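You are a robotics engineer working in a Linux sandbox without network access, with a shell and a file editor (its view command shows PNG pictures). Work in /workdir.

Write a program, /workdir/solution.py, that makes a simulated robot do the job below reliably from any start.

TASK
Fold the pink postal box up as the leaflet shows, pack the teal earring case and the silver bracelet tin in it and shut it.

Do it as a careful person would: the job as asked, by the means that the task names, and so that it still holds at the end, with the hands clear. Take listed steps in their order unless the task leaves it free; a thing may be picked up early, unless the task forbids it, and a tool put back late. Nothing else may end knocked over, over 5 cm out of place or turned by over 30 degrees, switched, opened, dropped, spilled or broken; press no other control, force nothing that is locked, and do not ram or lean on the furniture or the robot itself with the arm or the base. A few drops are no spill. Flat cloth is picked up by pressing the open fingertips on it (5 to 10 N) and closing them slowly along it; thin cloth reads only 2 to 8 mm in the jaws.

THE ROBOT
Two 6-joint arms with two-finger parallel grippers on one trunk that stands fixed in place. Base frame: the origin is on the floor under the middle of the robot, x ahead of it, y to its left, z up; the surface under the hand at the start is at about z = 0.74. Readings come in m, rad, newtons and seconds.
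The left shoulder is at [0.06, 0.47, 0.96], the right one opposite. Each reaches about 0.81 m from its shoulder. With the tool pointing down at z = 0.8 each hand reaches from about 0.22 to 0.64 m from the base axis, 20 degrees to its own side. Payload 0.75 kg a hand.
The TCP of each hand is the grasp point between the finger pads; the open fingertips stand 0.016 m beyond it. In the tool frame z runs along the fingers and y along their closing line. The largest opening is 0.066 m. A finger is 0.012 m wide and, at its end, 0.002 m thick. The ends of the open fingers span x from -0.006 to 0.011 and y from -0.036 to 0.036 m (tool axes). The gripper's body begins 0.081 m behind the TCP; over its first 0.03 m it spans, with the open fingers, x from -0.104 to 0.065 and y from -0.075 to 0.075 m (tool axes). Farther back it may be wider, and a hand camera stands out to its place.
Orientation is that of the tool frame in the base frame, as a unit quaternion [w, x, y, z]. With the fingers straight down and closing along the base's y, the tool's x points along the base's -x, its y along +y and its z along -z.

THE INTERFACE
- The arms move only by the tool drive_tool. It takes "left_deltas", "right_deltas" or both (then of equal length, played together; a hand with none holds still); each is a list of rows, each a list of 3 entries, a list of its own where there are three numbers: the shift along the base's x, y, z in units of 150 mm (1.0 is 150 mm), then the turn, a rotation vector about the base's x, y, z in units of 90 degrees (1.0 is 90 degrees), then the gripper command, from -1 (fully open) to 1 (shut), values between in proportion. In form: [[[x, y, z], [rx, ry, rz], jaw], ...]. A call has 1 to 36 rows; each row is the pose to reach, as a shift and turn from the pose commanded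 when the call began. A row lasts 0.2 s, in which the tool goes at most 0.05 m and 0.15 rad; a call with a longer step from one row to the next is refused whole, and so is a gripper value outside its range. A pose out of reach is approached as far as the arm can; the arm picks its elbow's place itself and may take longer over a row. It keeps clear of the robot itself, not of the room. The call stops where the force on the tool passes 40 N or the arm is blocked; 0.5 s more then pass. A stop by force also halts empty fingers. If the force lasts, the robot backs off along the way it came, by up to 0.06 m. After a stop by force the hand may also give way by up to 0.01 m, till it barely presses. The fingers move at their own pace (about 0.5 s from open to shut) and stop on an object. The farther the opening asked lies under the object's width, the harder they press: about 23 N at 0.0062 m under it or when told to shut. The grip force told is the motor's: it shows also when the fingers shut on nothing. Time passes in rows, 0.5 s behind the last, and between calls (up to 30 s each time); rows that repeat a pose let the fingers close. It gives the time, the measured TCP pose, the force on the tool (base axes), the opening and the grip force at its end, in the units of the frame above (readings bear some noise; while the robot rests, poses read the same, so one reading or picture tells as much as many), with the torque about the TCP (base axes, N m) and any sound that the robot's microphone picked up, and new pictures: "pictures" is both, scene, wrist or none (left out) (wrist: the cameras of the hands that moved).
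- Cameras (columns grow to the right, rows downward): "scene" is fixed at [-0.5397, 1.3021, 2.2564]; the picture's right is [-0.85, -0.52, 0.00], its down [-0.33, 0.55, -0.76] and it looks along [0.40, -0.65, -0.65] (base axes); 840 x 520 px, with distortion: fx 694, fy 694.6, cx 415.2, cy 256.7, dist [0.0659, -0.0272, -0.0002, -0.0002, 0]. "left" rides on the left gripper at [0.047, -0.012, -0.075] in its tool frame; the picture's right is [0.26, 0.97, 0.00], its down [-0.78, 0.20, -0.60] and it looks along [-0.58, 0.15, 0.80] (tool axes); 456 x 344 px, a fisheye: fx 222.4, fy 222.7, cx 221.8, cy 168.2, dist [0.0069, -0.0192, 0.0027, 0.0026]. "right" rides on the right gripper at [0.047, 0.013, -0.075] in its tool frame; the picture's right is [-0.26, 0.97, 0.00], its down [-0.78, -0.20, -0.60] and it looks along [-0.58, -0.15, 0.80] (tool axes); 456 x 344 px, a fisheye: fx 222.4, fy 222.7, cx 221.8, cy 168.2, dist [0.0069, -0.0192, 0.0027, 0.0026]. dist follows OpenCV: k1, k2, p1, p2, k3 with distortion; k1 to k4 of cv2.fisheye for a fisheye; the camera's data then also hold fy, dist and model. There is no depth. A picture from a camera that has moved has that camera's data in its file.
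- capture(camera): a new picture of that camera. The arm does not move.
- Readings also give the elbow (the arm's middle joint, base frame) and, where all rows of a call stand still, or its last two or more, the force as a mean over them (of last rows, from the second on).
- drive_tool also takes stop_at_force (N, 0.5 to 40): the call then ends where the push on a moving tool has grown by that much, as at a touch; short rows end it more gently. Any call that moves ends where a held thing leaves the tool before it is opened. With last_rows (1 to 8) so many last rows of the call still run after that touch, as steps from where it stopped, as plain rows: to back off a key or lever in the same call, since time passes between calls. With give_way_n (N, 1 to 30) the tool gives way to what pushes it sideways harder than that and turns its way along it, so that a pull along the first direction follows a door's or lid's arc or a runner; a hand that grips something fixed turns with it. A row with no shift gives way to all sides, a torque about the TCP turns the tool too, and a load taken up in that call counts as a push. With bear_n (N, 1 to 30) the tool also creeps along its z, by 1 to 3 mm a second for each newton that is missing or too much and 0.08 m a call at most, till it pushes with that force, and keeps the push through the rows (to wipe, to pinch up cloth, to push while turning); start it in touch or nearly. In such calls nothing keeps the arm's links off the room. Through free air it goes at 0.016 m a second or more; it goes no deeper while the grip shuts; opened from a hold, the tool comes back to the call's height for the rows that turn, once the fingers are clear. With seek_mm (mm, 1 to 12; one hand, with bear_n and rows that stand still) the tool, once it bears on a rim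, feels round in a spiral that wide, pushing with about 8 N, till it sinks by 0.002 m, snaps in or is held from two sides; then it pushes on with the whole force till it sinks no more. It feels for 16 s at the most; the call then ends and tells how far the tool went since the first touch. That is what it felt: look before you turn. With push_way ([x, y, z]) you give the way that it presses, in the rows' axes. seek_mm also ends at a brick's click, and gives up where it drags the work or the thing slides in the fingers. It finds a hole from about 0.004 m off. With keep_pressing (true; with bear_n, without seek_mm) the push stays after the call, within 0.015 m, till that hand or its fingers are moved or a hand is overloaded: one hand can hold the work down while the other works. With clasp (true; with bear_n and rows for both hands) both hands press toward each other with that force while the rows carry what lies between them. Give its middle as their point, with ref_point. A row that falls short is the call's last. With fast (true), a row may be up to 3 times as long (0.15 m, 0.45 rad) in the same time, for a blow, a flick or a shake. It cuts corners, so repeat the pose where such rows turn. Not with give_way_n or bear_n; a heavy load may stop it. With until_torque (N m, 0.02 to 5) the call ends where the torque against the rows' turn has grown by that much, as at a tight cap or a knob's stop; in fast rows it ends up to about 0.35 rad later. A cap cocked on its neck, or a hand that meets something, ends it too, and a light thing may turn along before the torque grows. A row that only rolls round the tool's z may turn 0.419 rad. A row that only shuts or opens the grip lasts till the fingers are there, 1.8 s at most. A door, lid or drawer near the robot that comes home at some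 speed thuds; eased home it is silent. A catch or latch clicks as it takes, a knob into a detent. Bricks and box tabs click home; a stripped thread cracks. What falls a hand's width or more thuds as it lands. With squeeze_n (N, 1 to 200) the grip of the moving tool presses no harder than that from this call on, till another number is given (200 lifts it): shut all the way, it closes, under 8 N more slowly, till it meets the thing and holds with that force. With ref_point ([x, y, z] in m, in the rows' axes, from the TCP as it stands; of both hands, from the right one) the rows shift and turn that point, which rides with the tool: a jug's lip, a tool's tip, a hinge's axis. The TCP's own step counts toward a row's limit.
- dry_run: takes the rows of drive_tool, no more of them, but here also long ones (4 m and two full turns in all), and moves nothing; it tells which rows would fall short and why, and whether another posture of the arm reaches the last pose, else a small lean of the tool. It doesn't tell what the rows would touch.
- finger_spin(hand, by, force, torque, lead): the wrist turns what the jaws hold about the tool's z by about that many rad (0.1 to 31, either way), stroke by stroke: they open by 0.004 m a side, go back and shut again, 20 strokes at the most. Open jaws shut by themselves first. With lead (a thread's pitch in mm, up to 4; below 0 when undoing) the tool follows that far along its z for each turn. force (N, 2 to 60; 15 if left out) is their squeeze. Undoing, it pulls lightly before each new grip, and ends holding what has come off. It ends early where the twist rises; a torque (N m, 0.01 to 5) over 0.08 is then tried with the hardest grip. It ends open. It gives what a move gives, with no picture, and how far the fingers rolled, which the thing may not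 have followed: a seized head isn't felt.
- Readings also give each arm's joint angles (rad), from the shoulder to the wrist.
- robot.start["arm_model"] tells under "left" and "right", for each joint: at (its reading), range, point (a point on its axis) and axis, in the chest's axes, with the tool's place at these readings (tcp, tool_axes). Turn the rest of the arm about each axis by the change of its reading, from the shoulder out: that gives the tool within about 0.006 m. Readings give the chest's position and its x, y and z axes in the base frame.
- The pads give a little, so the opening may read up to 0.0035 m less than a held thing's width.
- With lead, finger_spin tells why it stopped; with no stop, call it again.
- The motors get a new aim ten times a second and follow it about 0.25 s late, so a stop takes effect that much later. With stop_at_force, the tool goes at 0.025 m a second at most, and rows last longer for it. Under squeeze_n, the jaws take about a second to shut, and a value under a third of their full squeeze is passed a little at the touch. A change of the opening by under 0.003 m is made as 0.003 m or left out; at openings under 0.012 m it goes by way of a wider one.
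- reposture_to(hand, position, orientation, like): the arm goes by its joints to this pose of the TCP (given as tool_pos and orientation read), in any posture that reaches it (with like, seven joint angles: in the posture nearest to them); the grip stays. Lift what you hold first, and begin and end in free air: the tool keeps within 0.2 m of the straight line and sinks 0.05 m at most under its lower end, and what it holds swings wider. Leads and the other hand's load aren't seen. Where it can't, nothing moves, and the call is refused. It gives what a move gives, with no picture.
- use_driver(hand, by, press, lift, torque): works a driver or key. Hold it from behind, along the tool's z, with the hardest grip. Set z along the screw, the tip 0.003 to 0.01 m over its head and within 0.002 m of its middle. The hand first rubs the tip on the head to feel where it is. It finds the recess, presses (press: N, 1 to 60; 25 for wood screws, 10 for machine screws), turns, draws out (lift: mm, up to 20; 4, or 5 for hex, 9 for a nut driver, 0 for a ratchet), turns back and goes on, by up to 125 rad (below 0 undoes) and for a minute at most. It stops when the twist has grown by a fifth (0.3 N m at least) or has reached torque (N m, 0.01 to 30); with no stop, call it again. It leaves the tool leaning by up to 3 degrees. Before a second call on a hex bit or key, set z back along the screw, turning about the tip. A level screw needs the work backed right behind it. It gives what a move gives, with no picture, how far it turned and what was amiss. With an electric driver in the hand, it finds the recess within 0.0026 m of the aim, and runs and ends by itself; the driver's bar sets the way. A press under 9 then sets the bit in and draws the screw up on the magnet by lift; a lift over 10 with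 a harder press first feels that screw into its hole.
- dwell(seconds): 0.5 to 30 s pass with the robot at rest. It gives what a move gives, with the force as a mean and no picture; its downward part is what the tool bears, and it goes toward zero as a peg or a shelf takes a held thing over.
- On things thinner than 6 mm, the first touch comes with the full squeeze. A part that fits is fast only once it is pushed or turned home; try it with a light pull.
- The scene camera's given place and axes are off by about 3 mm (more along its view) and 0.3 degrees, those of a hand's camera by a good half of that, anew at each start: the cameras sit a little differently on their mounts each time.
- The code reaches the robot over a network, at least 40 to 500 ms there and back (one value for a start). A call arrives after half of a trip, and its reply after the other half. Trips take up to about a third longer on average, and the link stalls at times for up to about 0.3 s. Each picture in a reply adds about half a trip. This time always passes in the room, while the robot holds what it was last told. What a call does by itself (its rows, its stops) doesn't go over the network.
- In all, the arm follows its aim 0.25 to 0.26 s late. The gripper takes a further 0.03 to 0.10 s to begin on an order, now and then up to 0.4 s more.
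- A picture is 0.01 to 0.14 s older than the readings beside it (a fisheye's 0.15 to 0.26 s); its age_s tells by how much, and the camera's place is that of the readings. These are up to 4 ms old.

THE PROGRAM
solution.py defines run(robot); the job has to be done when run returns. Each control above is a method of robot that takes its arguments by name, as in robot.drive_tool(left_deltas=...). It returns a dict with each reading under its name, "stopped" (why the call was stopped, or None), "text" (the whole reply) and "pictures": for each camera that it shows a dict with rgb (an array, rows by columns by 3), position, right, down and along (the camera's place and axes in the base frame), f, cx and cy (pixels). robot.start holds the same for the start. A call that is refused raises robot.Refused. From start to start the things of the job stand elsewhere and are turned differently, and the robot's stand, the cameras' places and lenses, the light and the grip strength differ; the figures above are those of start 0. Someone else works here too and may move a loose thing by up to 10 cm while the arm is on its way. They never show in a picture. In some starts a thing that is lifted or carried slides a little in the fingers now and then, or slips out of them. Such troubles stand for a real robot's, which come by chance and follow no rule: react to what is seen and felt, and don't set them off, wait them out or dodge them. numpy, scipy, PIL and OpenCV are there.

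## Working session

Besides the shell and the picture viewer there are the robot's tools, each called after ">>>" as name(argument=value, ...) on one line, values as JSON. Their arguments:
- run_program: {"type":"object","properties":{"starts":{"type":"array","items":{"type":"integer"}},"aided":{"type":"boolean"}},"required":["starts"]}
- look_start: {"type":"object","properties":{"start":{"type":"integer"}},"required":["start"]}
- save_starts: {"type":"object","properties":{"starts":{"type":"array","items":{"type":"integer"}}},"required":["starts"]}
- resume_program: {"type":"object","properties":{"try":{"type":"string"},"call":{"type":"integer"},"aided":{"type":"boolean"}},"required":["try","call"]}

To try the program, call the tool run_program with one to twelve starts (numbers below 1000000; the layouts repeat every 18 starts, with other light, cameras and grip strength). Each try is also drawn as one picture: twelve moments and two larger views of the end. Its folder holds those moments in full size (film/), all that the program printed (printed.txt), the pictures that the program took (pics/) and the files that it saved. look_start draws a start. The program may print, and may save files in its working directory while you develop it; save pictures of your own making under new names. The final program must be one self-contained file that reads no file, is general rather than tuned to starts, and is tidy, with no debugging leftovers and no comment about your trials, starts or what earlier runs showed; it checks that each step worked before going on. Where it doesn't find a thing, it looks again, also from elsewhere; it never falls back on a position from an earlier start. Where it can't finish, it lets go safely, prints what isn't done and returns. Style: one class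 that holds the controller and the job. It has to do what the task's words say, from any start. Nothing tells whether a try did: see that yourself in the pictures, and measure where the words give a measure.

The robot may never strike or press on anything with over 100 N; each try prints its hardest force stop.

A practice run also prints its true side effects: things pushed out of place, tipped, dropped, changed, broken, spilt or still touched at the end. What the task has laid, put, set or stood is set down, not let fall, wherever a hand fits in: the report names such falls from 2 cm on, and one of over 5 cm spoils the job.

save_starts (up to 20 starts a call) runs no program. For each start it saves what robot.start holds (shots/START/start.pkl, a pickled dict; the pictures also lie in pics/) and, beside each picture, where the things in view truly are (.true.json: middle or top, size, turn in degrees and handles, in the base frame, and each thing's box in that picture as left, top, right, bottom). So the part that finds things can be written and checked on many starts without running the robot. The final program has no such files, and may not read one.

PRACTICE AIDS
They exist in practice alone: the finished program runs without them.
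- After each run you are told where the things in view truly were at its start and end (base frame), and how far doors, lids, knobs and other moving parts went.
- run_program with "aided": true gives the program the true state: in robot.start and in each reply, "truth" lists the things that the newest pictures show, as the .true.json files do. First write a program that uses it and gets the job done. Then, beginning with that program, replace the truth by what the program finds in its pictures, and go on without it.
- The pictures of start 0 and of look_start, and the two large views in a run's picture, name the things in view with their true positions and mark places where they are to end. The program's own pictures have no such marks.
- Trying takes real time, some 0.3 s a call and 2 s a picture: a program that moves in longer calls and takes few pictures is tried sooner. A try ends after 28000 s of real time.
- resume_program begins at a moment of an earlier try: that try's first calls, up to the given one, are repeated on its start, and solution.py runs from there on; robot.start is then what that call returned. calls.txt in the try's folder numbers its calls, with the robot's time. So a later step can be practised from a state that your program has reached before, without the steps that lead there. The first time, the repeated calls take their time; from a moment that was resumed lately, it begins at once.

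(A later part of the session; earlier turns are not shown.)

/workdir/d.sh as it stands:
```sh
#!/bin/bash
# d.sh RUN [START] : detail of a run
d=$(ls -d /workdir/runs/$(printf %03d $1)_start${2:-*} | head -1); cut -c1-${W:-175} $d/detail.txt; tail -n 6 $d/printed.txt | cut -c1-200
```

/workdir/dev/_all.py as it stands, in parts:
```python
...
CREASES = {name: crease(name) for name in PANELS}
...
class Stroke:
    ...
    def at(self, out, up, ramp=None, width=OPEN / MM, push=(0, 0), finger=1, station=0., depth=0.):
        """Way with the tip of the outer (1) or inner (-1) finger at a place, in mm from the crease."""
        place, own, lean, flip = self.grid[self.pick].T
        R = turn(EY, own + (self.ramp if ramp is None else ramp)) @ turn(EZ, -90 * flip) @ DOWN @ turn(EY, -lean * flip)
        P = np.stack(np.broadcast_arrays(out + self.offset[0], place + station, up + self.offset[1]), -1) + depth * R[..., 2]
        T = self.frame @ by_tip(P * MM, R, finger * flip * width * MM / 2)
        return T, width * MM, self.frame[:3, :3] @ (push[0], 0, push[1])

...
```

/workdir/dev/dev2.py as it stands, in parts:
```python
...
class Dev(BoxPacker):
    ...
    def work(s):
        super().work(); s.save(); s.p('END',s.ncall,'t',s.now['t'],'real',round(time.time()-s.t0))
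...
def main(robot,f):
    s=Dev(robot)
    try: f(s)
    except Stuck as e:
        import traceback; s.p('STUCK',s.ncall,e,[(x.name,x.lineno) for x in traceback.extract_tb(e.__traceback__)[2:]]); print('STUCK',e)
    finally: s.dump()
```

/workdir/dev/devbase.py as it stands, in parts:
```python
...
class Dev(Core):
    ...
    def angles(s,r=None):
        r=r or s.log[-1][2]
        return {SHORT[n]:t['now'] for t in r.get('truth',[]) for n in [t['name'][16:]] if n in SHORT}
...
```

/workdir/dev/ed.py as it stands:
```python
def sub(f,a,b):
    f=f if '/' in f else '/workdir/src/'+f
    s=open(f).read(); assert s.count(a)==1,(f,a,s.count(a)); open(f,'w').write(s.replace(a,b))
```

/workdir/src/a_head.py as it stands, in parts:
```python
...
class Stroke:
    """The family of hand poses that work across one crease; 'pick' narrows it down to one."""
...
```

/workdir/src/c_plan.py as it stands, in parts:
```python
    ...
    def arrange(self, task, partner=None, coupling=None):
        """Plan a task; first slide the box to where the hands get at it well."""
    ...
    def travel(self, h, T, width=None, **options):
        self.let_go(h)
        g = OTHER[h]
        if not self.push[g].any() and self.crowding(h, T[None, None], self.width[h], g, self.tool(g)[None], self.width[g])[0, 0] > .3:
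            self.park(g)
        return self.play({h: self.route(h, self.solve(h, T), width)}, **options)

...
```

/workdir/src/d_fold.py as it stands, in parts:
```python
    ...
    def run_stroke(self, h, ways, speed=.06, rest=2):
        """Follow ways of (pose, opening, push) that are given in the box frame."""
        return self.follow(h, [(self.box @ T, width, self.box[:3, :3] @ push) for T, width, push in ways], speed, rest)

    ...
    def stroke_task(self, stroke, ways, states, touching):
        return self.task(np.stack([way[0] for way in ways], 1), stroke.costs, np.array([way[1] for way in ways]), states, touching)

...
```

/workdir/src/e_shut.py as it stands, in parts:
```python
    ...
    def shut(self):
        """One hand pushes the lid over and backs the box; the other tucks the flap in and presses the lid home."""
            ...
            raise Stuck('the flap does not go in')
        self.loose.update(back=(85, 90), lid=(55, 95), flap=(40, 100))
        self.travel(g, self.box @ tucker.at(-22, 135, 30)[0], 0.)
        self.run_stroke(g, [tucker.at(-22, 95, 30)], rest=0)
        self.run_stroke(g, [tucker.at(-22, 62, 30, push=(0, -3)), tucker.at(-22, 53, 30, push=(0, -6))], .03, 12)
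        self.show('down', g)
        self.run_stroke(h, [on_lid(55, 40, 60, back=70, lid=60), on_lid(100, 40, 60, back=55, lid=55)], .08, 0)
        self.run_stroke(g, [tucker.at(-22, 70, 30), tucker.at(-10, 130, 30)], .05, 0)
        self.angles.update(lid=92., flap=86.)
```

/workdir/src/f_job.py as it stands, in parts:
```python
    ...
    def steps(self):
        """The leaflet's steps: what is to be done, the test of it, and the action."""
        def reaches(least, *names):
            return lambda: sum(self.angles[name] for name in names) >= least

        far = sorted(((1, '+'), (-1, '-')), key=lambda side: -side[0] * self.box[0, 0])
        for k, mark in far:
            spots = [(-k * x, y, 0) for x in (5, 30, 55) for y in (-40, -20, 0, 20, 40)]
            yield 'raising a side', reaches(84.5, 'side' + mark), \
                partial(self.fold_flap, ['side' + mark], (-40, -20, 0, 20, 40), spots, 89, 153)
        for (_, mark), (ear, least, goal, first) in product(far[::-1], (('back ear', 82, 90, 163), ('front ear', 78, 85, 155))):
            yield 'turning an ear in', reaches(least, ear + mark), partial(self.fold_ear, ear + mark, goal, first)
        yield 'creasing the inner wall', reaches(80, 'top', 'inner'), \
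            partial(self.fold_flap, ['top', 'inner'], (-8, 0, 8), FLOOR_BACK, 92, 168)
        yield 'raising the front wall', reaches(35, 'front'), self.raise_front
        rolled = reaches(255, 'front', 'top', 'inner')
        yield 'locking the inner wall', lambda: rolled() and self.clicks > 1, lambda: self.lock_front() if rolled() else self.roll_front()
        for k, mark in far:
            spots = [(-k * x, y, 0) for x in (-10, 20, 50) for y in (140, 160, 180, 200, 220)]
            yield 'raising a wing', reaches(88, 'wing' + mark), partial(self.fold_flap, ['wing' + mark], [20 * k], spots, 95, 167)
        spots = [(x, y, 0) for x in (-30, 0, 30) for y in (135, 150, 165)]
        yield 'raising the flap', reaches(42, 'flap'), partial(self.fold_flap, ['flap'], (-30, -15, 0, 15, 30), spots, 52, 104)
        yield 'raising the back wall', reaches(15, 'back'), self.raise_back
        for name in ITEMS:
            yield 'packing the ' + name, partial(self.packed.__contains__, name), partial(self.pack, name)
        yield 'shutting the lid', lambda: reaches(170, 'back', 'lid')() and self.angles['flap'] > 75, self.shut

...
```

>>> resume_program(try="067_start1", call=783, aided=true)

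```text
start 1: the program ran to its end; ended at 2134 s after 175 calls; force stops 6, the hardest at 48 N; side effects: none; picture: runs/070_start1/film.png
truly, at the start (base frame, m): pink postal box middle [0.433, 0.057, 0.741], turned -162.0 degrees; teal earring case middle [0.404, -0.387, 0.757], turned 26.0 degrees; pink postal box inside top [0.433, 0.056, 0.743], turned -162.0 degrees; silver bracelet tin middle [0.373, -0.303, 0.757], turned 20.0 degrees; pink postal box right side middle [0.323, 0.022, 0.741], turned to -0.0 degrees (shut 90.0, open 0.0); pink postal box right front ear middle [0.296, 0.105, 0.741], turned to -0.0 degrees (shut 90.0, open 0.0); pink postal box front wall middle [0.405, 0.144, 0.741], turned to -0.0 degrees (shut 90.0, open 0.0); pink postal box right back ear middle [0.349, -0.061, 0.741], turned to 0.0 degrees (shut 90.0, open 0.0); pink postal box wall top middle [0.395, 0.175, 0.741], turned to -0.0 degrees (shut 90.0, open 0.0); pink postal box back wall middle [0.46, -0.029, 0.741], turned to -0.0 degrees (shut 90.0, open 0.0); grey order pad middle [0.388, -0.345, 0.744], turned 20.0 degrees; pink postal box inner wall middle [0.386, 0.205, 0.741], turned to -0.0 degrees (shut 90.0, open 0.0); pink postal box left side middle [0.543, 0.092, 0.741], turned to -0.0 degrees (shut 90.0, open 0.0); pink postal box right lid wing middle [0.389, -0.145, 0.741], turned to 0.0 degrees (shut 90.0, open 0.0); pink postal box left front ear middle [0.516, 0.176, 0.741], turned to -0.0 degrees (shut 90.0, open 0.0); pink postal box lid middle [0.486, -0.111, 0.741], turned to -0.0 degrees (shut 90.0, open 0.0)
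truly, at the end (base frame, m): pink postal box middle [0.398, -0.006, 0.741], turned 139.0 degrees; teal earring case middle [0.455, -0.022, 0.752], turned -131.0 degrees; pink postal box inside top [0.397, -0.007, 0.743], turned 139.0 degrees; silver bracelet tin middle [0.377, 0.044, 0.752], turned -157.0 degrees; pink postal box lid flap middle [0.373, -0.035, 0.898], turned to 61.1 degrees (shut 90.0, open 0.0); pink postal box left lid wing middle [0.42, -0.105, 0.836], turned to 90.0 degrees (shut 90.0, open 0.0); pink postal box lid middle [0.345, -0.067, 0.84], turned to 57.8 degrees (shut 90.0, open 0.0); pink postal box wall top middle [0.436, 0.038, 0.8], turned to 86.2 degrees (shut 90.0, open 0.0); pink postal box right lid wing middle [0.299, 0.0, 0.836], turned to 98.9 degrees (shut 90.0, open 0.0); pink postal box left back ear middle [0.402, -0.088, 0.771], turned to 88.4 degrees (shut 90.0, open 0.0); pink postal box inner wall middle [0.434, 0.035, 0.771], turned to 93.1 degrees (shut 90.0, open 0.0); pink postal box front wall middle [0.438, 0.04, 0.771], turned to 89.5 degrees (shut 90.0, open 0.0); pink postal box back wall middle [0.345, -0.067, 0.764], turned to 50.8 degrees (shut 90.0, open 0.0); pink postal box left side middle [0.463, -0.063, 0.771], turned to 89.8 degrees (shut 90.0, open 0.0); pink postal box right side middle [0.332, 0.051, 0.771], turned to 89.8 degrees (shut 90.0, open 0.0); pink postal box right back ear middle [0.316, -0.013, 0.771], turned to 89.2 degrees (shut 90.0, open 0.0)
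truly, parts that move: pink postal box right side turns from 90 (shut) to 0 (open) degrees: -0 at the start, -0 to 90.1 on the way, 89.8 at the end; pink postal box right front ear turns from 90 (shut) to 0 (open) degrees: -0 at the start, -0 to 114.7 on the way, 89.6 at the end; pink postal box front wall turns from 90 (shut) to 0 (open) degrees: -0 at the start, -0 to 90.4 on the way, 89.5 at the end; pink postal box right back ear turns from 90 (shut) to 0 (open) degrees: 0 at the start, 0 to 94.8 on the way, 89.2 at the end; pink postal box wall top turns from 90 (shut) to 0 (open) degrees: -0 at the start, -0 to 86.2 on the way, 86.2 at the end; pink postal box back wall turns from 90 (shut) to 0 (open) degrees: -0 at the start, -0.4 to 90.5 on the way, 50.8 at the end; pink postal box inner wall turns from 90 (shut) to 0 (open) degrees: -0 at the start, -0 to 110.5 on the way, 93.1 at the end; pink postal box left side turns from 90 (shut) to 0 (open) degrees: -0 at the start, -0 to 90.2 on the way, 89.8 at the end
shutting the lid: stopped in row 13 (left hand): the force on the tool passed its limit at 41 N (the readings are from after the stop); the commanded pose is now the measured one
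shutting the lid: stopped in row 14 (left hand): the force on the tool passed its limit at 42 N (the readings are from after the stop); the commanded pose is now the measured one
shutting the lid: stopped in row 5 (right hand): the force on the tool passed its limit at 40 N (the readings are from after the stop); the commanded pose is now the measured one
shutting the lid: stopped in row 5 (right hand): the force on the tool passed its limit at 40 N (the readings are from after the stop); the commanded pose is now the measured one
STUCK shutting the lid did not work
```

```bash
cd /workdir; ./d.sh 70 | sed 's/top=90(8.)! inner=89(9.)!//' | head -90
```

```text
== shutting the lid #783 t=1825 real=0
plan right 0.6 at 0.36,0.07,220
shut #783 right [  0.   0. -15.  -1.] [  0.   0. -30.   1.]
  look #784 l sh 0.79 n 219 err -1,-0,2,-0.0 
lack #790 [-2.  2.]
    push  #791 box -1,-4,2,0.4 eB+=87 back=61 lid=4 flap=52 eB-=88 | r -0.2,126.0,92.8 F -1,0,-1 w30
lack #792 [3. 0.]
    push  #793 box -1,-4,2,0.3 eB+=89 back=79 | r 0.7,92.6,91.3 F -1,1,-1 w45
lack #794 [-2.  3.]
    push  #795 box -1,-3,2,0.3 t1 eB+=90 back=90 lid=17 eB-=90 | r 1.5,61.7,82.7 F 6,3,1 w56
lack #796 [-2.  1.]
    push  #797 box -1,-3,2,0.5 t1 lid=29 | r -0.1,50.3,78.4 F -2,4,0 w59
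lack #798 [-3.  3.]
    push  #799 box -1,-3,2,0.5 lid=38 | r 0.2,47.4,74.0 F -1,3,0 w59
lack #800 [-1.  2.]
    push  #801 box -1,-3,2,0.6 lid=47 | r 0.2,42.9,72.8 F -7,2,-1 w59
lack #802 [-1.  1.]
    push  #803 box -1,-3,2,0.7 lid=54 | r 0.6,41.2,71.1 F -2,2,0 w56
lack #804 [-1.  1.]
    push  #805 box -1,-3,2,0.7  | r 0.6,41.0,71.3 F 1,2,-1 w56
    stop  #806 box -1,-3,2,0.7  | l -0.5,-65.4,51.8 F -1,-2,0 w0
    free  #808 box -3,5,2,1.4 top=83 inner=97 lid=52 | r 0.2,42.1,72.3 F -1,1,0 w57
  inspect #811  sh 0.80 n 181 err -3,-2,0,0.1  back=91(90) lid=50(51) flap=53(52) eB+=86(90)
    bend  #817 box -3,-0,0,0.3 lid=51 flap=67 | l -2.3,-71.1,109.6 F -1,-1,2 w0
    bend  #819 box -3,0,0,0.2 flap=88 | l -3.0,-59.4,97.3 F 2,-7,3 w0
    bend  #821 box -3,-0,0,0.2 flap=108 | l -3.3,-45.9,91.4 F 1,-8,3 w0
    in    #823 box -2,-0,0,0.3 lid=56 | l -2.6,-48.8,81.6 F 0,0,4 w0
    in    #825 box -2,-0,0,0.3 lid=61 flap=107 | l -3.9,-51.2,70.2 F -1,2,4 w0
    in    #827 box -2,-0,0,0.3 lid=65 | l -3.7,-51.8,64.1 F -0,-0,3 w0
    in    #829 box -2,0,0,0.1 lid=68 flap=105 | l -2.5,-52.6,64.6 F -1,4,-6 w0
  inspect #832  sh 0.92 n 124 err -3,-2,0,0.6  back=89(90) lid=70(68) flap=98(102) eB+=86(90)
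    down  #836 box -3,-0,0,0.6 s+=90 back=88 s-=90 lid=95 flap=84 | l -2.9,-42.0,55.2 F 1,-10,14 w0
  inspect #842  sh 0.88 n 381 err -2,-1,0,0.2  back=87(88) lid=94(95) flap=73(84)! eB+=86(90)
== shutting the lid #842 t=1917 real=48
plan right 0.6 at 0.34,0.08,219
shut #842 right [-15.   0.   0.  -1.] [-15.   0. -30.   1.]
  look #843 l sh 0.80 n 137 err -2,1,1,0.4 
lack #849 [1. 5.]
    push  #850 box -2,-9,1,1.5 w+=102 | r 14.5,20.8,85.3 F -4,-1,-1 w30
lack #851 [ 6. -3.]
    push  #852 box -2,-9,1,1.3  | r 16.2,24.5,80.5 F 9,-1,3 w44
lack #853 [  9. -14.]
    push  #854 box -1,-9,1,1.3  | r 16.7,23.4,84.4 F 0,1,11 w54
lack #855 [ 16. -10.]
    push  #856 box -1,-10,1,1.1 t1  | r 18.0,25.4,88.1 F 5,-5,10 w58
lack #857 [12. -8.]
    push  #858 box -0,-14,1,1.5  | r 18.3,21.7,84.7 F 9,-3,13 w58
lack #859 [11. -8.]
    push  #860 box -0,-15,1,1.8  | r 18.3,19.4,82.5 F 9,-3,15 w57
lack #861 [11. -9.]
    push  #862 box 0,-15,1,1.9  | r 18.1,16.5,80.1 F -0,-2,16 w58
lack #863 [11. -9.]
    push  #864 box 1,-15,1,1.9  | r 18.5,16.3,80.1 F -1,-3,15 w58
    stop  #865 box 1,-15,1,1.9  | l -11.0,-76.7,51.7 F -1,1,-2 w0
    free  #867 box 1,-16,1,1.8  | r 18.1,16.6,80.3 F -1,-4,16 w58
  inspect #870  sh 0.88 n 203 err -1,-2,0,0.1  back=86(88) lid=94(95) flap=65(84)! eB+=87(90)
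   >> 872 stopped in row 13 (left hand): the force on the tool passed its limit at 41 N (the readings are from after the stop); the commanded pose is now the me
RECOVER 872 None []
  inspect #880  sh 0.83 n 247 err -1,-1,0,-0.4  flap=64(84)! eB+=86(90) w+=103(100)
== shutting the lid #880 t=1975 real=76
plan right 0.5 at 0.34,-0.02,200
shut #880 right [-15.   0.   0.   1.] [-15.   0. -15.   1.]
  look #881 l sh 0.67 n 92 err -2,-1,-1,0.4 
lack #885 [0. 2.]
    push  #886 box -4,-15,-1,30.9 top=84 inner=95 w+=99 w-=92 | r -6.2,18.4,86.2 F -3,-0,-2 w30
lack #887 [ 4. -4.]
    push  #888 box -4,-15,-1,30.9  | r -7.5,23.5,80.1 F 4,-0,2 w44
lack #889 [  8. -15.]
    push  #890 box -4,-15,-1,30.9 back=89 lid=94 flap=86 | r -6.6,22.1,84.2 F 9,1,17 w54
lack #891 [ 13. -11.]
    push  #892 box -4,-17,-1,29.7 t2 back=88 lid=93 flap=87 | r -6.5,26.0,87.9 F 5,-2,19 w56
lack #893 [  7. -10.]
    push  #894 box 1,-22,-1,30.5 lid=95 flap=84 | r -5.0,22.3,84.4 F 4,-4,21 w56
lack #895 [  6. -10.]
    push  #896 box 1,-22,-1,30.4  | r -3.3,19.8,82.7 F 4,-3,19 w57
lack #897 [  6. -10.]
    push  #898 box 2,-22,-1,30.7  | r -2.1,17.3,80.2 F 6,-2,19 w57
lack #899 [  6. -10.]
    push  #900 box 2,-22,-1,30.6  | r -2.0,17.1,80.3 F 5,-2,22 w57
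    stop  #901 box 2,-22,-1,30.6  | l 17.2,-84.4,50.8 F -1,-0,-0 w0
    free  #903 box 2,-22,-1,30.4  | r -1.8,17.2,80.6 F 5,-3,22 w57
  inspect #906  sh 0.91 n 195 err -0,-2,0,0.2  back=86(88) lid=94(95) flap=53(84)! eB+=86(90) w+=103(99)
   >> 908 stopped in row 14 (left hand): the force on the tool passed its limit at 42 N (the readings are from after the stop); the commanded pose is now the me
RECOVER 908 None []
  inspect #916  sh 0.32 n 129 err -1,6,0,0.1  back=87(80)! lid=94(56)! flap=53(61)! eB+=86(89) w+=103(99)
wary #922 back 260 24
wary #922 lid 1 96
wary #922 flap 9 59
wary #922 back 237 25
wary #922 lid 0 96
```

```bash
cd /workdir; PYTHONPATH=dev python3 - <<'E'
from ed import sub
sub('f_job.py',"""lambda: reaches(170, 'back', 'lid')() and self.angles['flap'] > 75, self.shut""","""reaches(174, 'back', 'lid'), lambda: self.press_lid() if reaches(160, 'back', 'lid')() else self.shut()""")
sub('e_shut.py',"""        self.angles.update(lid=92., flap=86.)
""","""        self.angles.update(lid=92., flap=86.)

    def press_lid(self):
        \"\"\"Press home a lid whose flap is in.\"\"\"
        stroke = Stroke(CREASES['front'], (-15, 0, 15), (10, 25, -5))
        task = self.stroke_task(stroke, [stroke.at(-22, up, width=0) for up in (110, 55)], [{}, {'lid': 90}], .03)
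        plan = self.arrange(task)
        h, stroke.pick, stroke.width = plan.hand, task.picks[plan.path], 0.
        self.travel(h, self.box @ stroke.at(-22, 135)[0], 0.)
        self.loose.update(back=(60, 90), lid=(55, 95))
        self.run_stroke(h, [stroke.at(-22, 95), stroke.at(-22, 62, push=(0, -3)), stroke.at(-22, 53, push=(0, -8))], .03, 12)
        self.run_stroke(h, [stroke.at(-22, 70), stroke.at(-22, 130)], .05, 0)
        self.angles.update(lid=92., flap=86.)
""")
E
cat > solution.py <<'E'
import sys; sys.path.insert(0,'/workdir/dev')
from dev2 import *
def job(s):
    s.quiet=('over','lift'); s.work()
def run(robot): main(robot,job)
E
cd dev; python3 -c "from dev2 import *"
```

```text
(no output)
```

>>> run_program(starts=[0,4,10,2], aided=true)

```text
start 0: the program ran to its end; ended at 1261 s after 503 calls; force stops 0; side effects: none; picture: runs/071_start0/film.png
truly, at the start (base frame, m): pink postal box middle [0.348, 0.068, 0.741], turned 156.0 degrees; teal earring case middle [0.464, -0.348, 0.757], turned 91.0 degrees; pink postal box inside top [0.347, 0.067, 0.743], turned 156.0 degrees; silver bracelet tin middle [0.374, -0.34, 0.757], turned 85.0 degrees; pink postal box back wall middle [0.311, -0.014, 0.741], turned to -0.0 degrees (shut 90.0, open 0.0); pink postal box front wall middle [0.385, 0.151, 0.741], turned to -0.0 degrees (shut 90.0, open 0.0); pink postal box left side middle [0.453, 0.021, 0.741], turned to -0.0 degrees (shut 90.0, open 0.0); pink postal box right side middle [0.243, 0.116, 0.741], turned to -0.0 degrees (shut 90.0, open 0.0); pink postal box wall top middle [0.399, 0.181, 0.741], turned to -0.0 degrees (shut 90.0, open 0.0); pink postal box left back ear middle [0.417, -0.059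, 0.741], turned to 0.0 degrees (shut 90.0, open 0.0); pink postal box right back ear middle [0.207, 0.036, 0.741], turned to 0.0 degrees (shut 90.0, open 0.0); pink postal box left front ear middle [0.489, 0.101, 0.741], turned to -0.0 degrees (shut 90.0, open 0.0); pink postal box right front ear middle [0.279, 0.196, 0.741], turned to -0.0 degrees (shut 90.0, open 0.0); pink postal box inner wall middle [0.412, 0.21, 0.741], turned to -0.0 degrees (shut 90.0, open 0.0); pink postal box lid middle [0.275, -0.092, 0.741], turned to -0.0 degrees (shut 90.0, open 0.0); grey order pad middle [0.419, -0.344, 0.744], turned 85.0 degrees
truly, at the end (base frame, m): pink postal box middle [0.303, 0.047, 0.742], turned -171.0 degrees; teal earring case middle [0.464, -0.348, 0.757], turned 91.0 degrees; pink postal box inside top [0.303, 0.045, 0.743], turned -171.0 degrees; silver bracelet tin middle [0.374, -0.34, 0.757], turned 85.0 degrees; grey order pad middle [0.419, -0.344, 0.744], turned 85.0 degrees; pink postal box wall top middle [0.287, 0.144, 0.791], turned to 34.1 degrees (shut 90.0, open 0.0); pink postal box lid flap middle [0.344, -0.207, 0.742], turned to 0.0 degrees (shut 90.0, open 0.0); pink postal box inner wall middle [0.291, 0.117, 0.804], turned to 73.3 degrees (shut 90.0, open 0.0); pink postal box front wall middle [0.29, 0.126, 0.764], turned to 51.8 degrees (shut 90.0, open 0.0); pink postal box left front ear middle [0.351, 0.114, 0.772], turned to 89.1 degrees (shut 90.0, open 0.0); pink postal box right lid wing middle [0.23, -0.146, 0.742], turned to 0.2 degrees (shut 90.0, open 0.0)
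truly, parts that move: pink postal box back wall turns from 90 (shut) to 0 (open) degrees: -0 at the start, -0.3 to 7.4 on the way, -0 at the end; pink postal box front wall turns from 90 (shut) to 0 (open) degrees: -0 at the start, -0.2 to 90.5 on the way, 51.8 at the end; pink postal box left side turns from 90 (shut) to 0 (open) degrees: -0 at the start, -0 to 147 on the way, 88 at the end; pink postal box right side turns from 90 (shut) to 0 (open) degrees: -0 at the start, -0 to 151.8 on the way, 89.7 at the end; pink postal box wall top turns from 90 (shut) to 0 (open) degrees: -0 at the start, -0 to 60.2 on the way, 34.1 at the end; pink postal box left back ear turns from 90 (shut) to 0 (open) degrees: 0 at the start, -27.9 to 153.6 on the way, 89.9 at the end; pink postal box right back ear turns from 90 (shut) to 0 (open) degrees: 0 at the start, -47.1 to 156.1 on the way, 90.8 at the end; pink postal box left front ear turns from 90 (shut) to 0 (open) degrees: -0 at the start, -27.9 to 152.5 on the way, 89.1 at the end
Given up: locking the inner wall did not work. Not done: locking the inner wall, raising a wing, raising a wing, raising the flap, raising the back wall, packing the earring case, packing the bracelet tin, shutting the lid

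start 4: the program ran to its end; ended at 1489 s after 569 calls; force stops 0; side effects: none; picture: runs/071_start4/film.png
truly, at the start (base frame, m): pink postal box middle [0.321, 0.15, 0.741], turned -161.0 degrees; teal earring case middle [0.659, -0.179, 0.757], turned 65.0 degrees; pink postal box inside top [0.322, 0.148, 0.743], turned -161.0 degrees; silver bracelet tin middle [0.583, -0.132, 0.757], turned 59.0 degrees; pink postal box back wall middle [0.351, 0.064, 0.741], turned to -0.0 degrees (shut 90.0, open 0.0); pink postal box front wall middle [0.292, 0.235, 0.741], turned to -0.0 degrees (shut 90.0, open 0.0); pink postal box left side middle [0.431, 0.188, 0.741], turned to -0.0 degrees (shut 90.0, open 0.0); pink postal box right side middle [0.212, 0.112, 0.741], turned to -0.0 degrees (shut 90.0, open 0.0); pink postal box wall top middle [0.281, 0.266, 0.741], turned to -0.0 degrees (shut 90.0, open 0.0); pink postal box left back ear middle [0.459, 0.105, 0.741], turned to 0.0 degrees (shut 90.0, open 0.0); pink postal box right back ear middle [0.241, 0.029, 0.741], turned to 0.0 degrees (shut 90.0, open 0.0); pink postal box left front ear middle [0.402, 0.27, 0.741], turned to -0.0 degrees (shut 90.0, open 0.0); pink postal box right front ear middle [0.184, 0.195, 0.741], turned to -0.0 degrees (shut 90.0, open 0.0); pink postal box lid middle [0.379, -0.017, 0.741], turned to -0.0 degrees (shut 90.0, open 0.0); pink postal box inner wall middle [0.271, 0.296, 0.741], turned to -0.0 degrees (shut 90.0, open 0.0); pink postal box left lid wing middle [0.477, 0.014, 0.741], turned to 0.0 degrees (shut 90.0, open 0.0)
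truly, at the end (base frame, m): pink postal box middle [0.39, -0.001, 0.741], turned -176.0 degrees; teal earring case middle [0.66, -0.182, 0.757], turned 0.0 degrees; pink postal box inside top [0.39, -0.003, 0.743], turned -176.0 degrees; silver bracelet tin middle [0.583, -0.132, 0.757], turned 59.0 degrees; pink postal box lid flap middle [0.404, -0.208, 0.857], turned to 55.4 degrees (shut 90.0, open 0.0); pink postal box right lid wing middle [0.321, -0.156, 0.822], turned to 98.5 degrees (shut 90.0, open 0.0); leaflet middle [0.592, 0.387, 0.873], turned -34.0 degrees; pink postal box lid middle [0.4, -0.16, 0.803], turned to 0.4 degrees (shut 90.0, open 0.0); pink postal box left lid wing middle [0.479, -0.146, 0.822], turned to 97.7 degrees (shut 90.0, open 0.0)
truly, parts that move: pink postal box back wall turns from 90 (shut) to 0 (open) degrees: -0 at the start, -0.7 to 75.6 on the way, 32 at the end; pink postal box front wall turns from 90 (shut) to 0 (open) degrees: -0 at the start, -0.2 to 90.3 on the way, 89.6 at the end; pink postal box left side turns from 90 (shut) to 0 (open) degrees: -0 at the start, -0 to 154.2 on the way, 91.1 at the end; pink postal box right side turns from 90 (shut) to 0 (open) degrees: -0 at the start, -0 to 147.5 on the way, 88.8 at the end; pink postal box wall top turns from 90 (shut) to 0 (open) degrees: -0 at the start, -0 to 139 on the way, 82.4 at the end; pink postal box left back ear turns from 90 (shut) to 0 (open) degrees: 0 at the start, -56.4 to 153.3 on the way, 89.4 at the end; pink postal box right back ear turns from 90 (shut) to 0 (open) degrees: 0 at the start, -29.4 to 153.3 on the way, 88.6 at the end; pink postal box left front ear turns from 90 (shut) to 0 (open) degrees: -0 at the start, -56.5 to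 153 on the way, 89.6 at the end
Given up: packing the earring case did not work. Not done: packing the earring case, packing the bracelet tin, shutting the lid

start 10: the program ran to its end; ended at 947 s after 325 calls; force stops 3, the hardest at 56 N; side effects: none; picture: runs/071_start10/film.png
truly, at the start (base frame, m): pink postal box middle [0.374, 0.208, 0.741], turned -169.0 degrees; teal earring case middle [0.648, -0.132, 0.757], turned 81.0 degrees; pink postal box inside top [0.374, 0.207, 0.743], turned -169.0 degrees; silver bracelet tin middle [0.562, -0.108, 0.757], turned 75.0 degrees; leaflet middle [0.628, 0.37, 0.873], turned -62.0 degrees; pink postal box left front ear middle [0.47, 0.317, 0.741], turned to -0.0 degrees (shut 90.0, open 0.0); pink postal box lid flap middle [0.424, -0.044, 0.741], turned to -0.0 degrees (shut 90.0, open 0.0); pink postal box wall top middle [0.35, 0.329, 0.741], turned to -0.0 degrees (shut 90.0, open 0.0); pink postal box right lid wing middle [0.308, 0.012, 0.741], turned to 0.0 degrees (shut 90.0, open 0.0); pink postal box front wall middle [0.356, 0.297, 0.741], turned to -0.0 degrees (shut 90.0, open 0.0); pink postal box inner wall middle [0.343, 0.36, 0.741], turned to -0.0 degrees (shut 90.0, open 0.0); pink postal box left side middle [0.487, 0.231, 0.741], turned to -0.0 degrees (shut 90.0, open 0.0); pink postal box lid middle [0.408, 0.035, 0.741], turned to -0.0 degrees (shut 90.0, open 0.0); pink postal box right back ear middle [0.278, 0.1, 0.741], turned to 0.0 degrees (shut 90.0, open 0.0); pink postal box back wall middle [0.392, 0.119, 0.741], turned to -0.0 degrees (shut 90.0, open 0.0); pink postal box left back ear middle [0.504, 0.145, 0.741], turned to 0.0 degrees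 (shut 90.0, open 0.0)
truly, at the end (base frame, m): pink postal box middle [0.368, 0.059, 0.742], turned 175.0 degrees; teal earring case middle [0.648, -0.132, 0.757], turned 81.0 degrees; pink postal box inside top [0.368, 0.057, 0.743], turned 175.0 degrees; silver bracelet tin middle [0.562, -0.108, 0.757], turned 75.0 degrees; pink postal box inner wall middle [0.379, 0.194, 0.792], turned to 8.0 degrees (shut 90.0, open 0.0); pink postal box lid flap middle [0.348, -0.198, 0.741], turned to -0.0 degrees (shut 90.0, open 0.0); pink postal box wall top middle [0.378, 0.176, 0.766], turned to 26.4 degrees (shut 90.0, open 0.0); leaflet middle [0.628, 0.37, 0.873], turned -62.0 degrees; pink postal box right front ear middle [0.315, 0.122, 0.772], turned to 89.1 degrees (shut 90.0, open 0.0); pink postal box front wall middle [0.375, 0.147, 0.752], turned to 21.8 degrees (shut 90.0, open 0.0)
truly, parts that move: pink postal box left front ear turns from 90 (shut) to 0 (open) degrees: -0 at the start, -27.9 to 151.9 on the way, 80.4 at the end; pink postal box lid flap turns from 90 (shut) to 0 (open) degrees: -0 at the start, -0 to -0 on the way, -0 at the end; pink postal box wall top turns from 90 (shut) to 0 (open) degrees: -0 at the start, -0.1 to 51.4 on the way, 26.4 at the end; pink postal box right lid wing turns from 90 (shut) to 0 (open) degrees: 0 at the start, 0 to 0.3 on the way, 0.2 at the end; pink postal box front wall turns from 90 (shut) to 0 (open) degrees: -0 at the start, -0 to 34.8 on the way, 21.8 at the end; pink postal box inner wall turns from 90 (shut) to 0 (open) degrees: -0 at the start, -0 to 20.4 on the way, 8 at the end; pink postal box left side turns from 90 (shut) to 0 (open) degrees: -0 at the start, -0 to 146.3 on the way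, 75 at the end; pink postal box lid turns from 90 (shut) to 0 (open) degrees: -0 at the start, -0.2 to 0.1 on the way, 0 at the end
creasing the inner wall: the box is not where it was
creasing the inner wall: stopped in row 11 (left hand): the force on the tool passed its limit at 40 N (the readings are from after the stop); the commanded pose is now the measured one
creasing the inner wall: stopped in row 16 (left hand): the force on the tool passed its limit at 52 N (the readings are from after the stop); the commanded pose is now the measured one
creasing the inner wall: stopped in row 16 (left hand): the force on the tool passed its limit at 56 N (the readings are from after the stop); the commanded pose is now the measured one
Given up: creasing the inner wall did not work. Not done: creasing the inner wall, raising the front wall, locking the inner wall, raising a wing, raising a wing, raising the flap, raising the back wall, packing the earring case, packing the bracelet tin, shutting the lid

start 2: the program ran to its end; ended at 1084 s after 411 calls; force stops 0; side effects: none; picture: runs/071_start2/film.png
truly, at the start (base frame, m): pink postal box middle [0.432, 0.089, 0.741], turned -164.0 degrees; teal earring case middle [0.324, -0.427, 0.757], turned -34.0 degrees; pink postal box inside top [0.432, 0.087, 0.743], turned -164.0 degrees; silver bracelet tin middle [0.381, -0.358, 0.757], turned -40.0 degrees; pink postal box right side middle [0.321, 0.057, 0.741], turned to -0.0 degrees (shut 90.0, open 0.0); pink postal box right back ear middle [0.345, -0.027, 0.741], turned to 0.0 degrees (shut 90.0, open 0.0); grey order pad middle [0.353, -0.392, 0.744], turned -40.0 degrees; pink postal box right front ear middle [0.297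, 0.141, 0.741], turned to -0.0 degrees (shut 90.0, open 0.0); pink postal box right lid wing middle [0.382, -0.112, 0.741], turned to 0.0 degrees (shut 90.0, open 0.0); pink postal box back wall middle [0.457, 0.001, 0.741], turned to -0.0 degrees (shut 90.0, open 0.0); pink postal box front wall middle [0.407, 0.176, 0.741], turned to -0.0 degrees (shut 90.0, open 0.0); pink postal box lid middle [0.48, -0.081, 0.741], turned to -0.0 degrees (shut 90.0, open 0.0); pink postal box wall top middle [0.398, 0.207, 0.741], turned to -0.0 degrees (shut 90.0, open 0.0); pink postal box lid flap middle [0.503, -0.158, 0.741], turned to -0.0 degrees (shut 90.0, open 0.0); pink postal box inner wall middle [0.389, 0.238, 0.741], turned to -0.0 degrees (shut 90.0, open 0.0); pink postal box left side middle [0.543, 0.121, 0.741], turned to -0.0 degrees (shut 90.0, open 0.0)
truly, at the end (base frame, m): pink postal box middle [0.306, 0.46, 0.741], turned -163.0 degrees; teal earring case middle [0.324, -0.427, 0.757], turned -34.0 degrees; silver bracelet tin middle [0.381, -0.358, 0.757], turned -40.0 degrees; pink postal box inner wall middle [0.278, 0.553, 0.809], turned to 66.2 degrees (shut 90.0, open 0.0); pink postal box left front ear middle [0.346, 0.535, 0.773], turned to 86.9 degrees (shut 90.0, open 0.0); pink postal box wall top middle [0.275, 0.565, 0.781], turned to 13.2 degrees (shut 90.0, open 0.0); pink postal box back wall middle [0.331, 0.374, 0.749], turned to 15.0 degrees (shut 90.0, open 0.0); pink postal box lid middle [0.355, 0.295, 0.77], turned to -1.2 degrees (shut 90.0, open 0.0); grey order pad middle [0.353, -0.392, 0.744], turned -40.0 degrees; pink postal box front wall middle [0.282, 0.541, 0.76], turned to 39.2 degrees (shut 90.0, open 0.0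); pink postal box right lid wing middle [0.257, 0.263, 0.771], turned to 0.3 degrees (shut 90.0, open 0.0); pink postal box left lid wing middle [0.454, 0.322, 0.771], turned to 0.3 degrees (shut 90.0, open 0.0); pink postal box lid flap middle [0.377, 0.22, 0.79], turned to 0.9 degrees (shut 90.0, open 0.0)
truly, parts that move: pink postal box right side turns from 90 (shut) to 0 (open) degrees: -0 at the start, -0 to 150.1 on the way, 89.1 at the end; pink postal box right back ear turns from 90 (shut) to 0 (open) degrees: 0 at the start, -40.7 to 152.1 on the way, 87 at the end; pink postal box right front ear turns from 90 (shut) to 0 (open) degrees: -0 at the start, -40.7 to 153.6 on the way, 86.2 at the end; pink postal box right lid wing turns from 90 (shut) to 0 (open) degrees: 0 at the start, 0 to 0.3 on the way, 0.3 at the end; pink postal box back wall turns from 90 (shut) to 0 (open) degrees: -0 at the start, -0.4 to 49 on the way, 15 at the end; pink postal box front wall turns from 90 (shut) to 0 (open) degrees: -0 at the start, -0.2 to 90.5 on the way, 39.2 at the end; pink postal box lid turns from 90 (shut) to 0 (open) degrees: -0 at the start, -1.2 to 4.3 on the way, -1.2 at the end; pink postal box wall top turns from 90 (shut) to 0 (open) degrees: -0 at the start, -0.1 to 60.1 on the way, 13.2 at the end
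looking at the box: the box cannot be made out
looking at the box: the box cannot be made out
looking at the box: the box cannot be made out
Given up: the box cannot be made out. Not done: locking the inner wall, raising a wing, raising a wing, raising the flap, raising the back wall, packing the earring case, packing the bracelet tin, shutting the lid
```

```bash
cd /workdir; ./d.sh 71 0 | cut -c1-150 | grep -v sight
```

```text
calib #6 rms 0.34 box -2,-4,0,-0.2 l -0.2,-0.1,-0.0,1.2,-0.4,-2.1 r -0.1,-0.2,0.1,0.3,0.6,-1.0
pad 0.415,-0.340 0.64 leaflet 0.557,-0.084,-87 0.61
still [[ 0.699 -0.954]] lllllllrrrrrrr
calib #24 rms 0.53 box 0,-1,0,-0.2 l -0.3,-0.0,0.1,1.7,-0.5,-2.5 r -0.1,-0.1,-0.6,0.0,1.0,-1.2
pad 0.420,-0.340 0.66 leaflet 0.557,-0.084,-87 0.62
== raising a side #24 t=112 real=47
plan left 3.6 at 0.35,0.07,156
  stroke 0,3,45,1 hold 55,39 z 0.2,-0.3,-0.9
  look #25 r sh 0.96 n 47 err 0,-1,1,-0.4 
  look #28 l sh 0.81 n 67 err -0,-2,0,-0.1 
edge #33 [-1.2 -0.5] 9
    lift  #35 box -7,-3,0,-1.9 s-=28 | l -94.0,2.1,40.9 F -4,2,0 w66
  look #37 l sh 0.79 n 69 err -1,0,-1,-0.3 s-=29(28)
reached #40 138 0
    over  #41 box -1,0,-1,-0.4 s-=139 eB-=-8 eF-=-8 | l -56.3,-3.3,29.3 F 1,-1,4 w66
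reached #42 142 11
    over  #43 box -1,-0,-1,-0.4 s-=142 eB-=-16 eF-=-16 | l -56.3,-2.6,25.4 F -1,-0,6 w66
reached #44 143 14
    over  #45 box -1,0,-1,-0.4 s-=143 eB-=-19 eF-=-19 | l -56.1,-2.2,24.7 F -4,-0,7 w66
wary #51 back 0 0
  inspect #51  sh 0.90 n 278 err -1,-2,0,-0.1 s-=84(84) eF-=-6(-7) eB-=-5(-7)
== raising a side #51 t=166 real=80
slide #51 left 0.0 by 0.06,0.06,12
  look #54 l sh 0.89 n 67 err 2,-3,-0,-0.1 
  inspect #63  sh 0.91 n 296 err 0,-1,0,-0.4 
plan left 0.8 at 0.40,0.13,169
  stroke 0,10,15,-1 hold 55,-1 z -0.5,-0.4,-0.7
  look #65 r sh 0.93 n 118 err 0,-2,1,-0.4 
  look #68 l sh 0.75 n 72 err 3,-2,-0,-0.1 
reached #71 138 0
    over  #72 box 3,-2,-0,-0.1 s-=142 eB-=-16 eF-=-16 | l -52.5,-4.9,30.9 F 3,-3,3 w66
reached #73 141 9
    over  #74 box 3,-2,-0,-0.2 s-=145 eB-=-23 eF-=-23 | l -52.4,-4.3,27.9 F -1,-1,8 w66
reached #75 144 14
    over  #76 box 3,-3,-0,-0.2 s-=147 eB-=-28 eF-=-28 | l -51.5,-4.3,26.2 F 0,-2,9 w66
  inspect #82  sh 0.93 n 348 err -1,-0,0,-0.2 s-=87(87) eF-=-13(-12) eB-=-12(-12)
== raising a side #82 t=256 real=130
plan left 2.3 at 0.40,0.13,170
  stroke 20,10,-45,1 hold -63,35 z -0.1,-0.6,-0.8
  look #83 r sh 0.89 n 114 err -1,0,1,0.1 
  look #87 l sh 0.80 n 61 err -0,-2,-1,-0.2 
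edge #91 [-0.5  1. ] 9
    lift  #93 box 1,-3,-1,0.1 s-=86 s+=69 eB-=-12 eF-=-12 | l 107.3,13.5,43.7 F 9,-1,2 w66
  look #95 l sh 0.85 n 72 err -1,-2,0,0.3 s+=31(32)
reached #98 147 0
    over  #99 box -1,-2,0,0.2 s+=146 eB+=-25 eF+=-26 | l 50.3,22.6,26.6 F 3,-3,7 w66
reached #100 149 4
    over  #101 box -0,-3,0,0.1 s+=148 eB+=-31 eF+=-31 | l 49.6,22.5,25.4 F 7,-4,7 w66
reached #102 153 7
    over  #103 box -0,-3,0,0.2 s+=152 eB+=-47 eF+=-47 | l 47.6,24.1,23.2 F 3,-2,8 w66
  inspect #109  sh 0.85 n 397 err 0,-0,0,-0.3 s+=87(88) eF+=-23(-23) eB+=-23(-23)
== turning an ear in #109 t=315 real=166
plan left 2.3 at 0.40,0.12,169
  stroke 0,0,16,1 hold -29,29 z 0.1,-0.7,-0.7
  look #110 r sh 0.96 n 45 err -0,-4,1,-0.3 
  look #115 l sh 0.77 n 37 err -0,-2,0,-0.5 
    over  #121 box -1,-2,0,0.2 s+=84 eB+=156 eF+=-23 | l 75.2,27.7,39.1 F -5,5,3 w3
    over  #124 box -1,-3,0,0.0  | l 75.7,27.6,39.4 F -1,1,1 w3
  inspect #131  sh 0.83 n 457 err 0,-0,0,-0.2 eB+=91(92)
== turning an ear in #131 t=373 real=200
plan left 0.6 at 0.40,0.12,169
  stroke 0,0,8,1 hold -25,29 z 0.1,-0.6,-0.8
  look #132 r sh 0.56 n 112 err 1,-0,1,-0.2 
  look #137 l sh 0.57 n 37 err 1,-2,-0,-0.5 
    over  #143 box -1,-1,-0,1.1 s+=82 eB+=92 eF+=154 | l 74.2,-22.8,41.0 F -2,2,-2 w2
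    over  #146 box -1,-1,-0,1.3  | l 73.6,-23.0,41.0 F -1,4,-5 w2
  inspect #153  sh 0.85 n 482 err 0,0,0,-0.3 eF+=89(88)
== turning an ear in #153 t=435 real=237
slide #153 left 0.0 by -0.02,-0.09,-12
  look #156 l sh 0.88 n 133 err -1,1,-0,-0.3 
  inspect #165  sh 0.90 n 444 err -0,-1,0,0.1 
plan right 0.1 at 0.38,0.03,155
  stroke 0,0,8,-1 hold 50,-30 z -0.1,-0.2,-1.0
  look #166 l sh 0.71 n 80 err -1,1,0,0.1 
  look #169 r sh 0.81 n 103 err -0,-0,1,0.1 
    over  #174 box 0,0,1,-0.3 s-=79 s+=89 eB-=153 eF+=88 | r -78.8,27.6,41.2 F -3,-5,7 w4
    over  #177 box -0,-0,1,0.2  | r -78.9,27.2,41.1 F 2,4,5 w4
  inspect #185  sh 0.91 n 490 err 1,1,0,0.0 eF+=91(88) eB-=89(90)
== turning an ear in #185 t=527 real=284
slide #185 left 0.0 by -0.00,-0.00,24
  look #187 l sh 0.92 n 163 err 2,-1,1,0.2 
wary #195 front 2 0
  inspect #195  sh 0.85 n 452 err 0,0,0,-0.2 
plan left 0.7 at 0.37,0.03,179
  stroke 0,0,8,-1 hold 54,-31 z -0.0,-0.2,-1.0
  look #197 r sh 0.84 n 113 err 0,-2,1,-0.2 
  look #200 l sh 0.86 n 161 err -0,1,0,-0.1 
    over  #206 box 0,1,0,-0.7 s-=82 eB-=90 eF-=152 | l -74.4,-23.9,39.8 F 2,-1,-3 w2
    over  #209 box 0,1,0,-0.9  | l -75.6,-23.8,39.9 F -2,2,-1 w2
  inspect #217  sh 0.84 n 497 err 0,1,0,-0.1 eF-=91(89)
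== creasing the inner wall #217 t=615 real=334
plan left 1.8 at 0.37,0.03,180
  stroke -8,17,-30,1 hold 1,27 z 0.1,-0.6,-0.8
  look #218 r sh 0.82 n 170 err 0,-1,1,-0.4 
  look #222 l sh 0.77 n 133 err -1,1,1,-0.1 
edge #227 [0.1 0.7] 10
    lift  #229 box -0,-1,1,0.3 top=8 eF-=89 inner=87 | l -10.3,-121.6,58.3 F 7,-6,14 w65
  look #231 l sh 0.69 n 97 err 1,-4,-0,0.3 top=48(5)!
reached #234 166 0
    over  #235 box 1,-4,-0,0.3 top=14 inner=154 | l -10.6,-83.0,14.2 F -7,4,0 w66
reached #236 166 2
    over  #237 box 1,-4,-0,0.3  | l -10.8,-81.9,14.3 F -1,0,1 w66
reached #238 166 3
    over  #239 box 1,-4,-0,0.3  | l -11.0,-81.5,14.1 F -1,0,1 w66
reached #240 168 4
    over  #241 box 1,-4,-0,0.3 top=16 | l -10.9,-81.2,12.5 F -5,2,1 w66
  inspect #247  sh 0.83 n 608 err 0,0,0,-0.1 top=90(6)! inner=8(92)!
== raising the front wall #247 t=676 real=369
plan left 0.2 at 0.37,0.03,179
  stroke 15,0,0,-1 hold -6,17 z 0.1,-0.4,-0.9
  look #248 r sh 0.76 n 137 err -1,-0,-0,-0.0 
  look #253 l sh 0.63 n 102 err 0,-6,1,0.1 
wary #264 front 1 25
  inspect #264  sh 0.81 n 482 err 0,0,0,-0.3 front=26(31)! top=75(3)! inner=0(68)! eF+=91(88)
== raising the front wall #264 t=725 real=394
plan left 0.3 at 0.37,0.03,179
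  stroke -15,0,0,1 hold -23,28 z -0.3,-0.2,-0.9
  look #265 r sh 0.84 n 142 err -1,-1,0,-0.6 
  look #268 l sh 0.89 n 96 err -1,-3,1,-0.3 
  inspect #278  sh 0.85 n 651 err -1,1,0,-0.3 front=27(38)! top=55(5)! inner=0(39)!
== raising the front wall #278 t=764 real=415
plan left 0.4 at 0.37,0.03,181
  stroke 0,0,0,1 hold 0,14 z -0.1,-0.4,-0.9
  look #279 r sh 0.77 n 181 err -0,-0,0,-0.7 
  look #282 l sh 0.81 n 129 err -2,2,0,-0.4 
  inspect #293  sh 0.88 n 605 err -1,1,0,0.2 front=39(42) top=39(5)! inner=0(35)!
== locking the inner wall #293 t=807 real=437
slide #293 left 0.1 by -0.06,-0.00,0
  look #295 l sh 0.86 n 120 err 1,1,-0,0.1 
wary #305 front 0 40
  inspect #305  sh 0.81 n 574 err 1,1,0,-0.0 top=39(5)! inner=0(35)!
plan left 1.8 at 0.31,0.03,183
  stroke -15,0,-30,1 hold 1,19 z 0.1,-0.8,-0.6
  look #307 r sh 0.75 n 165 err 0,-1,0,0.2 
  look #310 l sh 0.71 n 150 err -0,-0,1,-0.2 
   >> 324 stopped in row 3 (left hand): the held thing left the tool; the commanded pose is now the measured one
  inspect #347  sh 0.80 n 487 err 1,0,0,-0.1 front=51(52) top=90(32)! inner=17(73)!
== locking the inner wall #347 t=921 real=503
plan left 2.1 at 0.31,0.04,185
  stroke -15,0,-30,1 hold 4,36 z 0.1,-0.7,-0.7
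  look #349 r sh 0.76 n 75 err 1,-1,1,-0.1 
  look #352 l sh 0.69 n 82 err -3,-0,1,-0.2 
   >> 362 stopped in row 3 (left hand): the held thing left the tool; the commanded pose is now the measured one
wary #388 front 3 53
wary #388 top 3 33
wary #388 inner 0 78
  inspect #388  sh 0.72 n 470 err 1,0,0,-0.3 front=53(52) top=90(34)! inner=18(73)!
== locking the inner wall #388 t=1008 real=558
plan left 1.5 at 0.31,0.04,185
  stroke 0,0,-15,1 hold -8,32 z -0.1,-0.8,-0.6
  look #389 r sh 0.55 n 136 err -0,-1,-2,0.2 
  look #392 l sh 0.69 n 70 err -3,-2,2,0.1 
  inspect #427  sh 0.82 n 507 err 1,-1,0,-0.2 front=53(52) top=90(34)! inner=19(73)!
== locking the inner wall #427 t=1090 real=606
plan left 3.1 at 0.31,0.04,185
  stroke -15,0,-15,1 hold 23,30 z 0.4,-0.7,-0.6
  look #428 r sh 0.79 n 170 err 0,1,0,0.4 
  look #432 l sh 0.74 n 85 err -0,-3,1,0.2 
  inspect #463  sh 0.82 n 459 err 1,-1,0,-0.1 front=53(52) top=90(34)! inner=20(73)!
== locking the inner wall #463 t=1176 real=657
plan left 2.0 at 0.30,0.05,187
  stroke -15,0,-30,1 hold 0,34 z 0.1,-0.7,-0.7
  look #464 r sh 0.84 n 165 err 2,-4,2,-0.3 
  look #467 l sh 0.71 n 79 err -2,-3,1,0.2 
  inspect #497  sh 0.82 n 477 err -0,0,0,-0.3 front=51(52) top=90(34)! inner=18(73)!
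RECOVER 497 None []
END 503 t 1261.1 real 700
Given up: locking the inner wall did not work. Not done: locking the inner wall, raising a wing, raising a wing, raising the flap, raising the back wa
```

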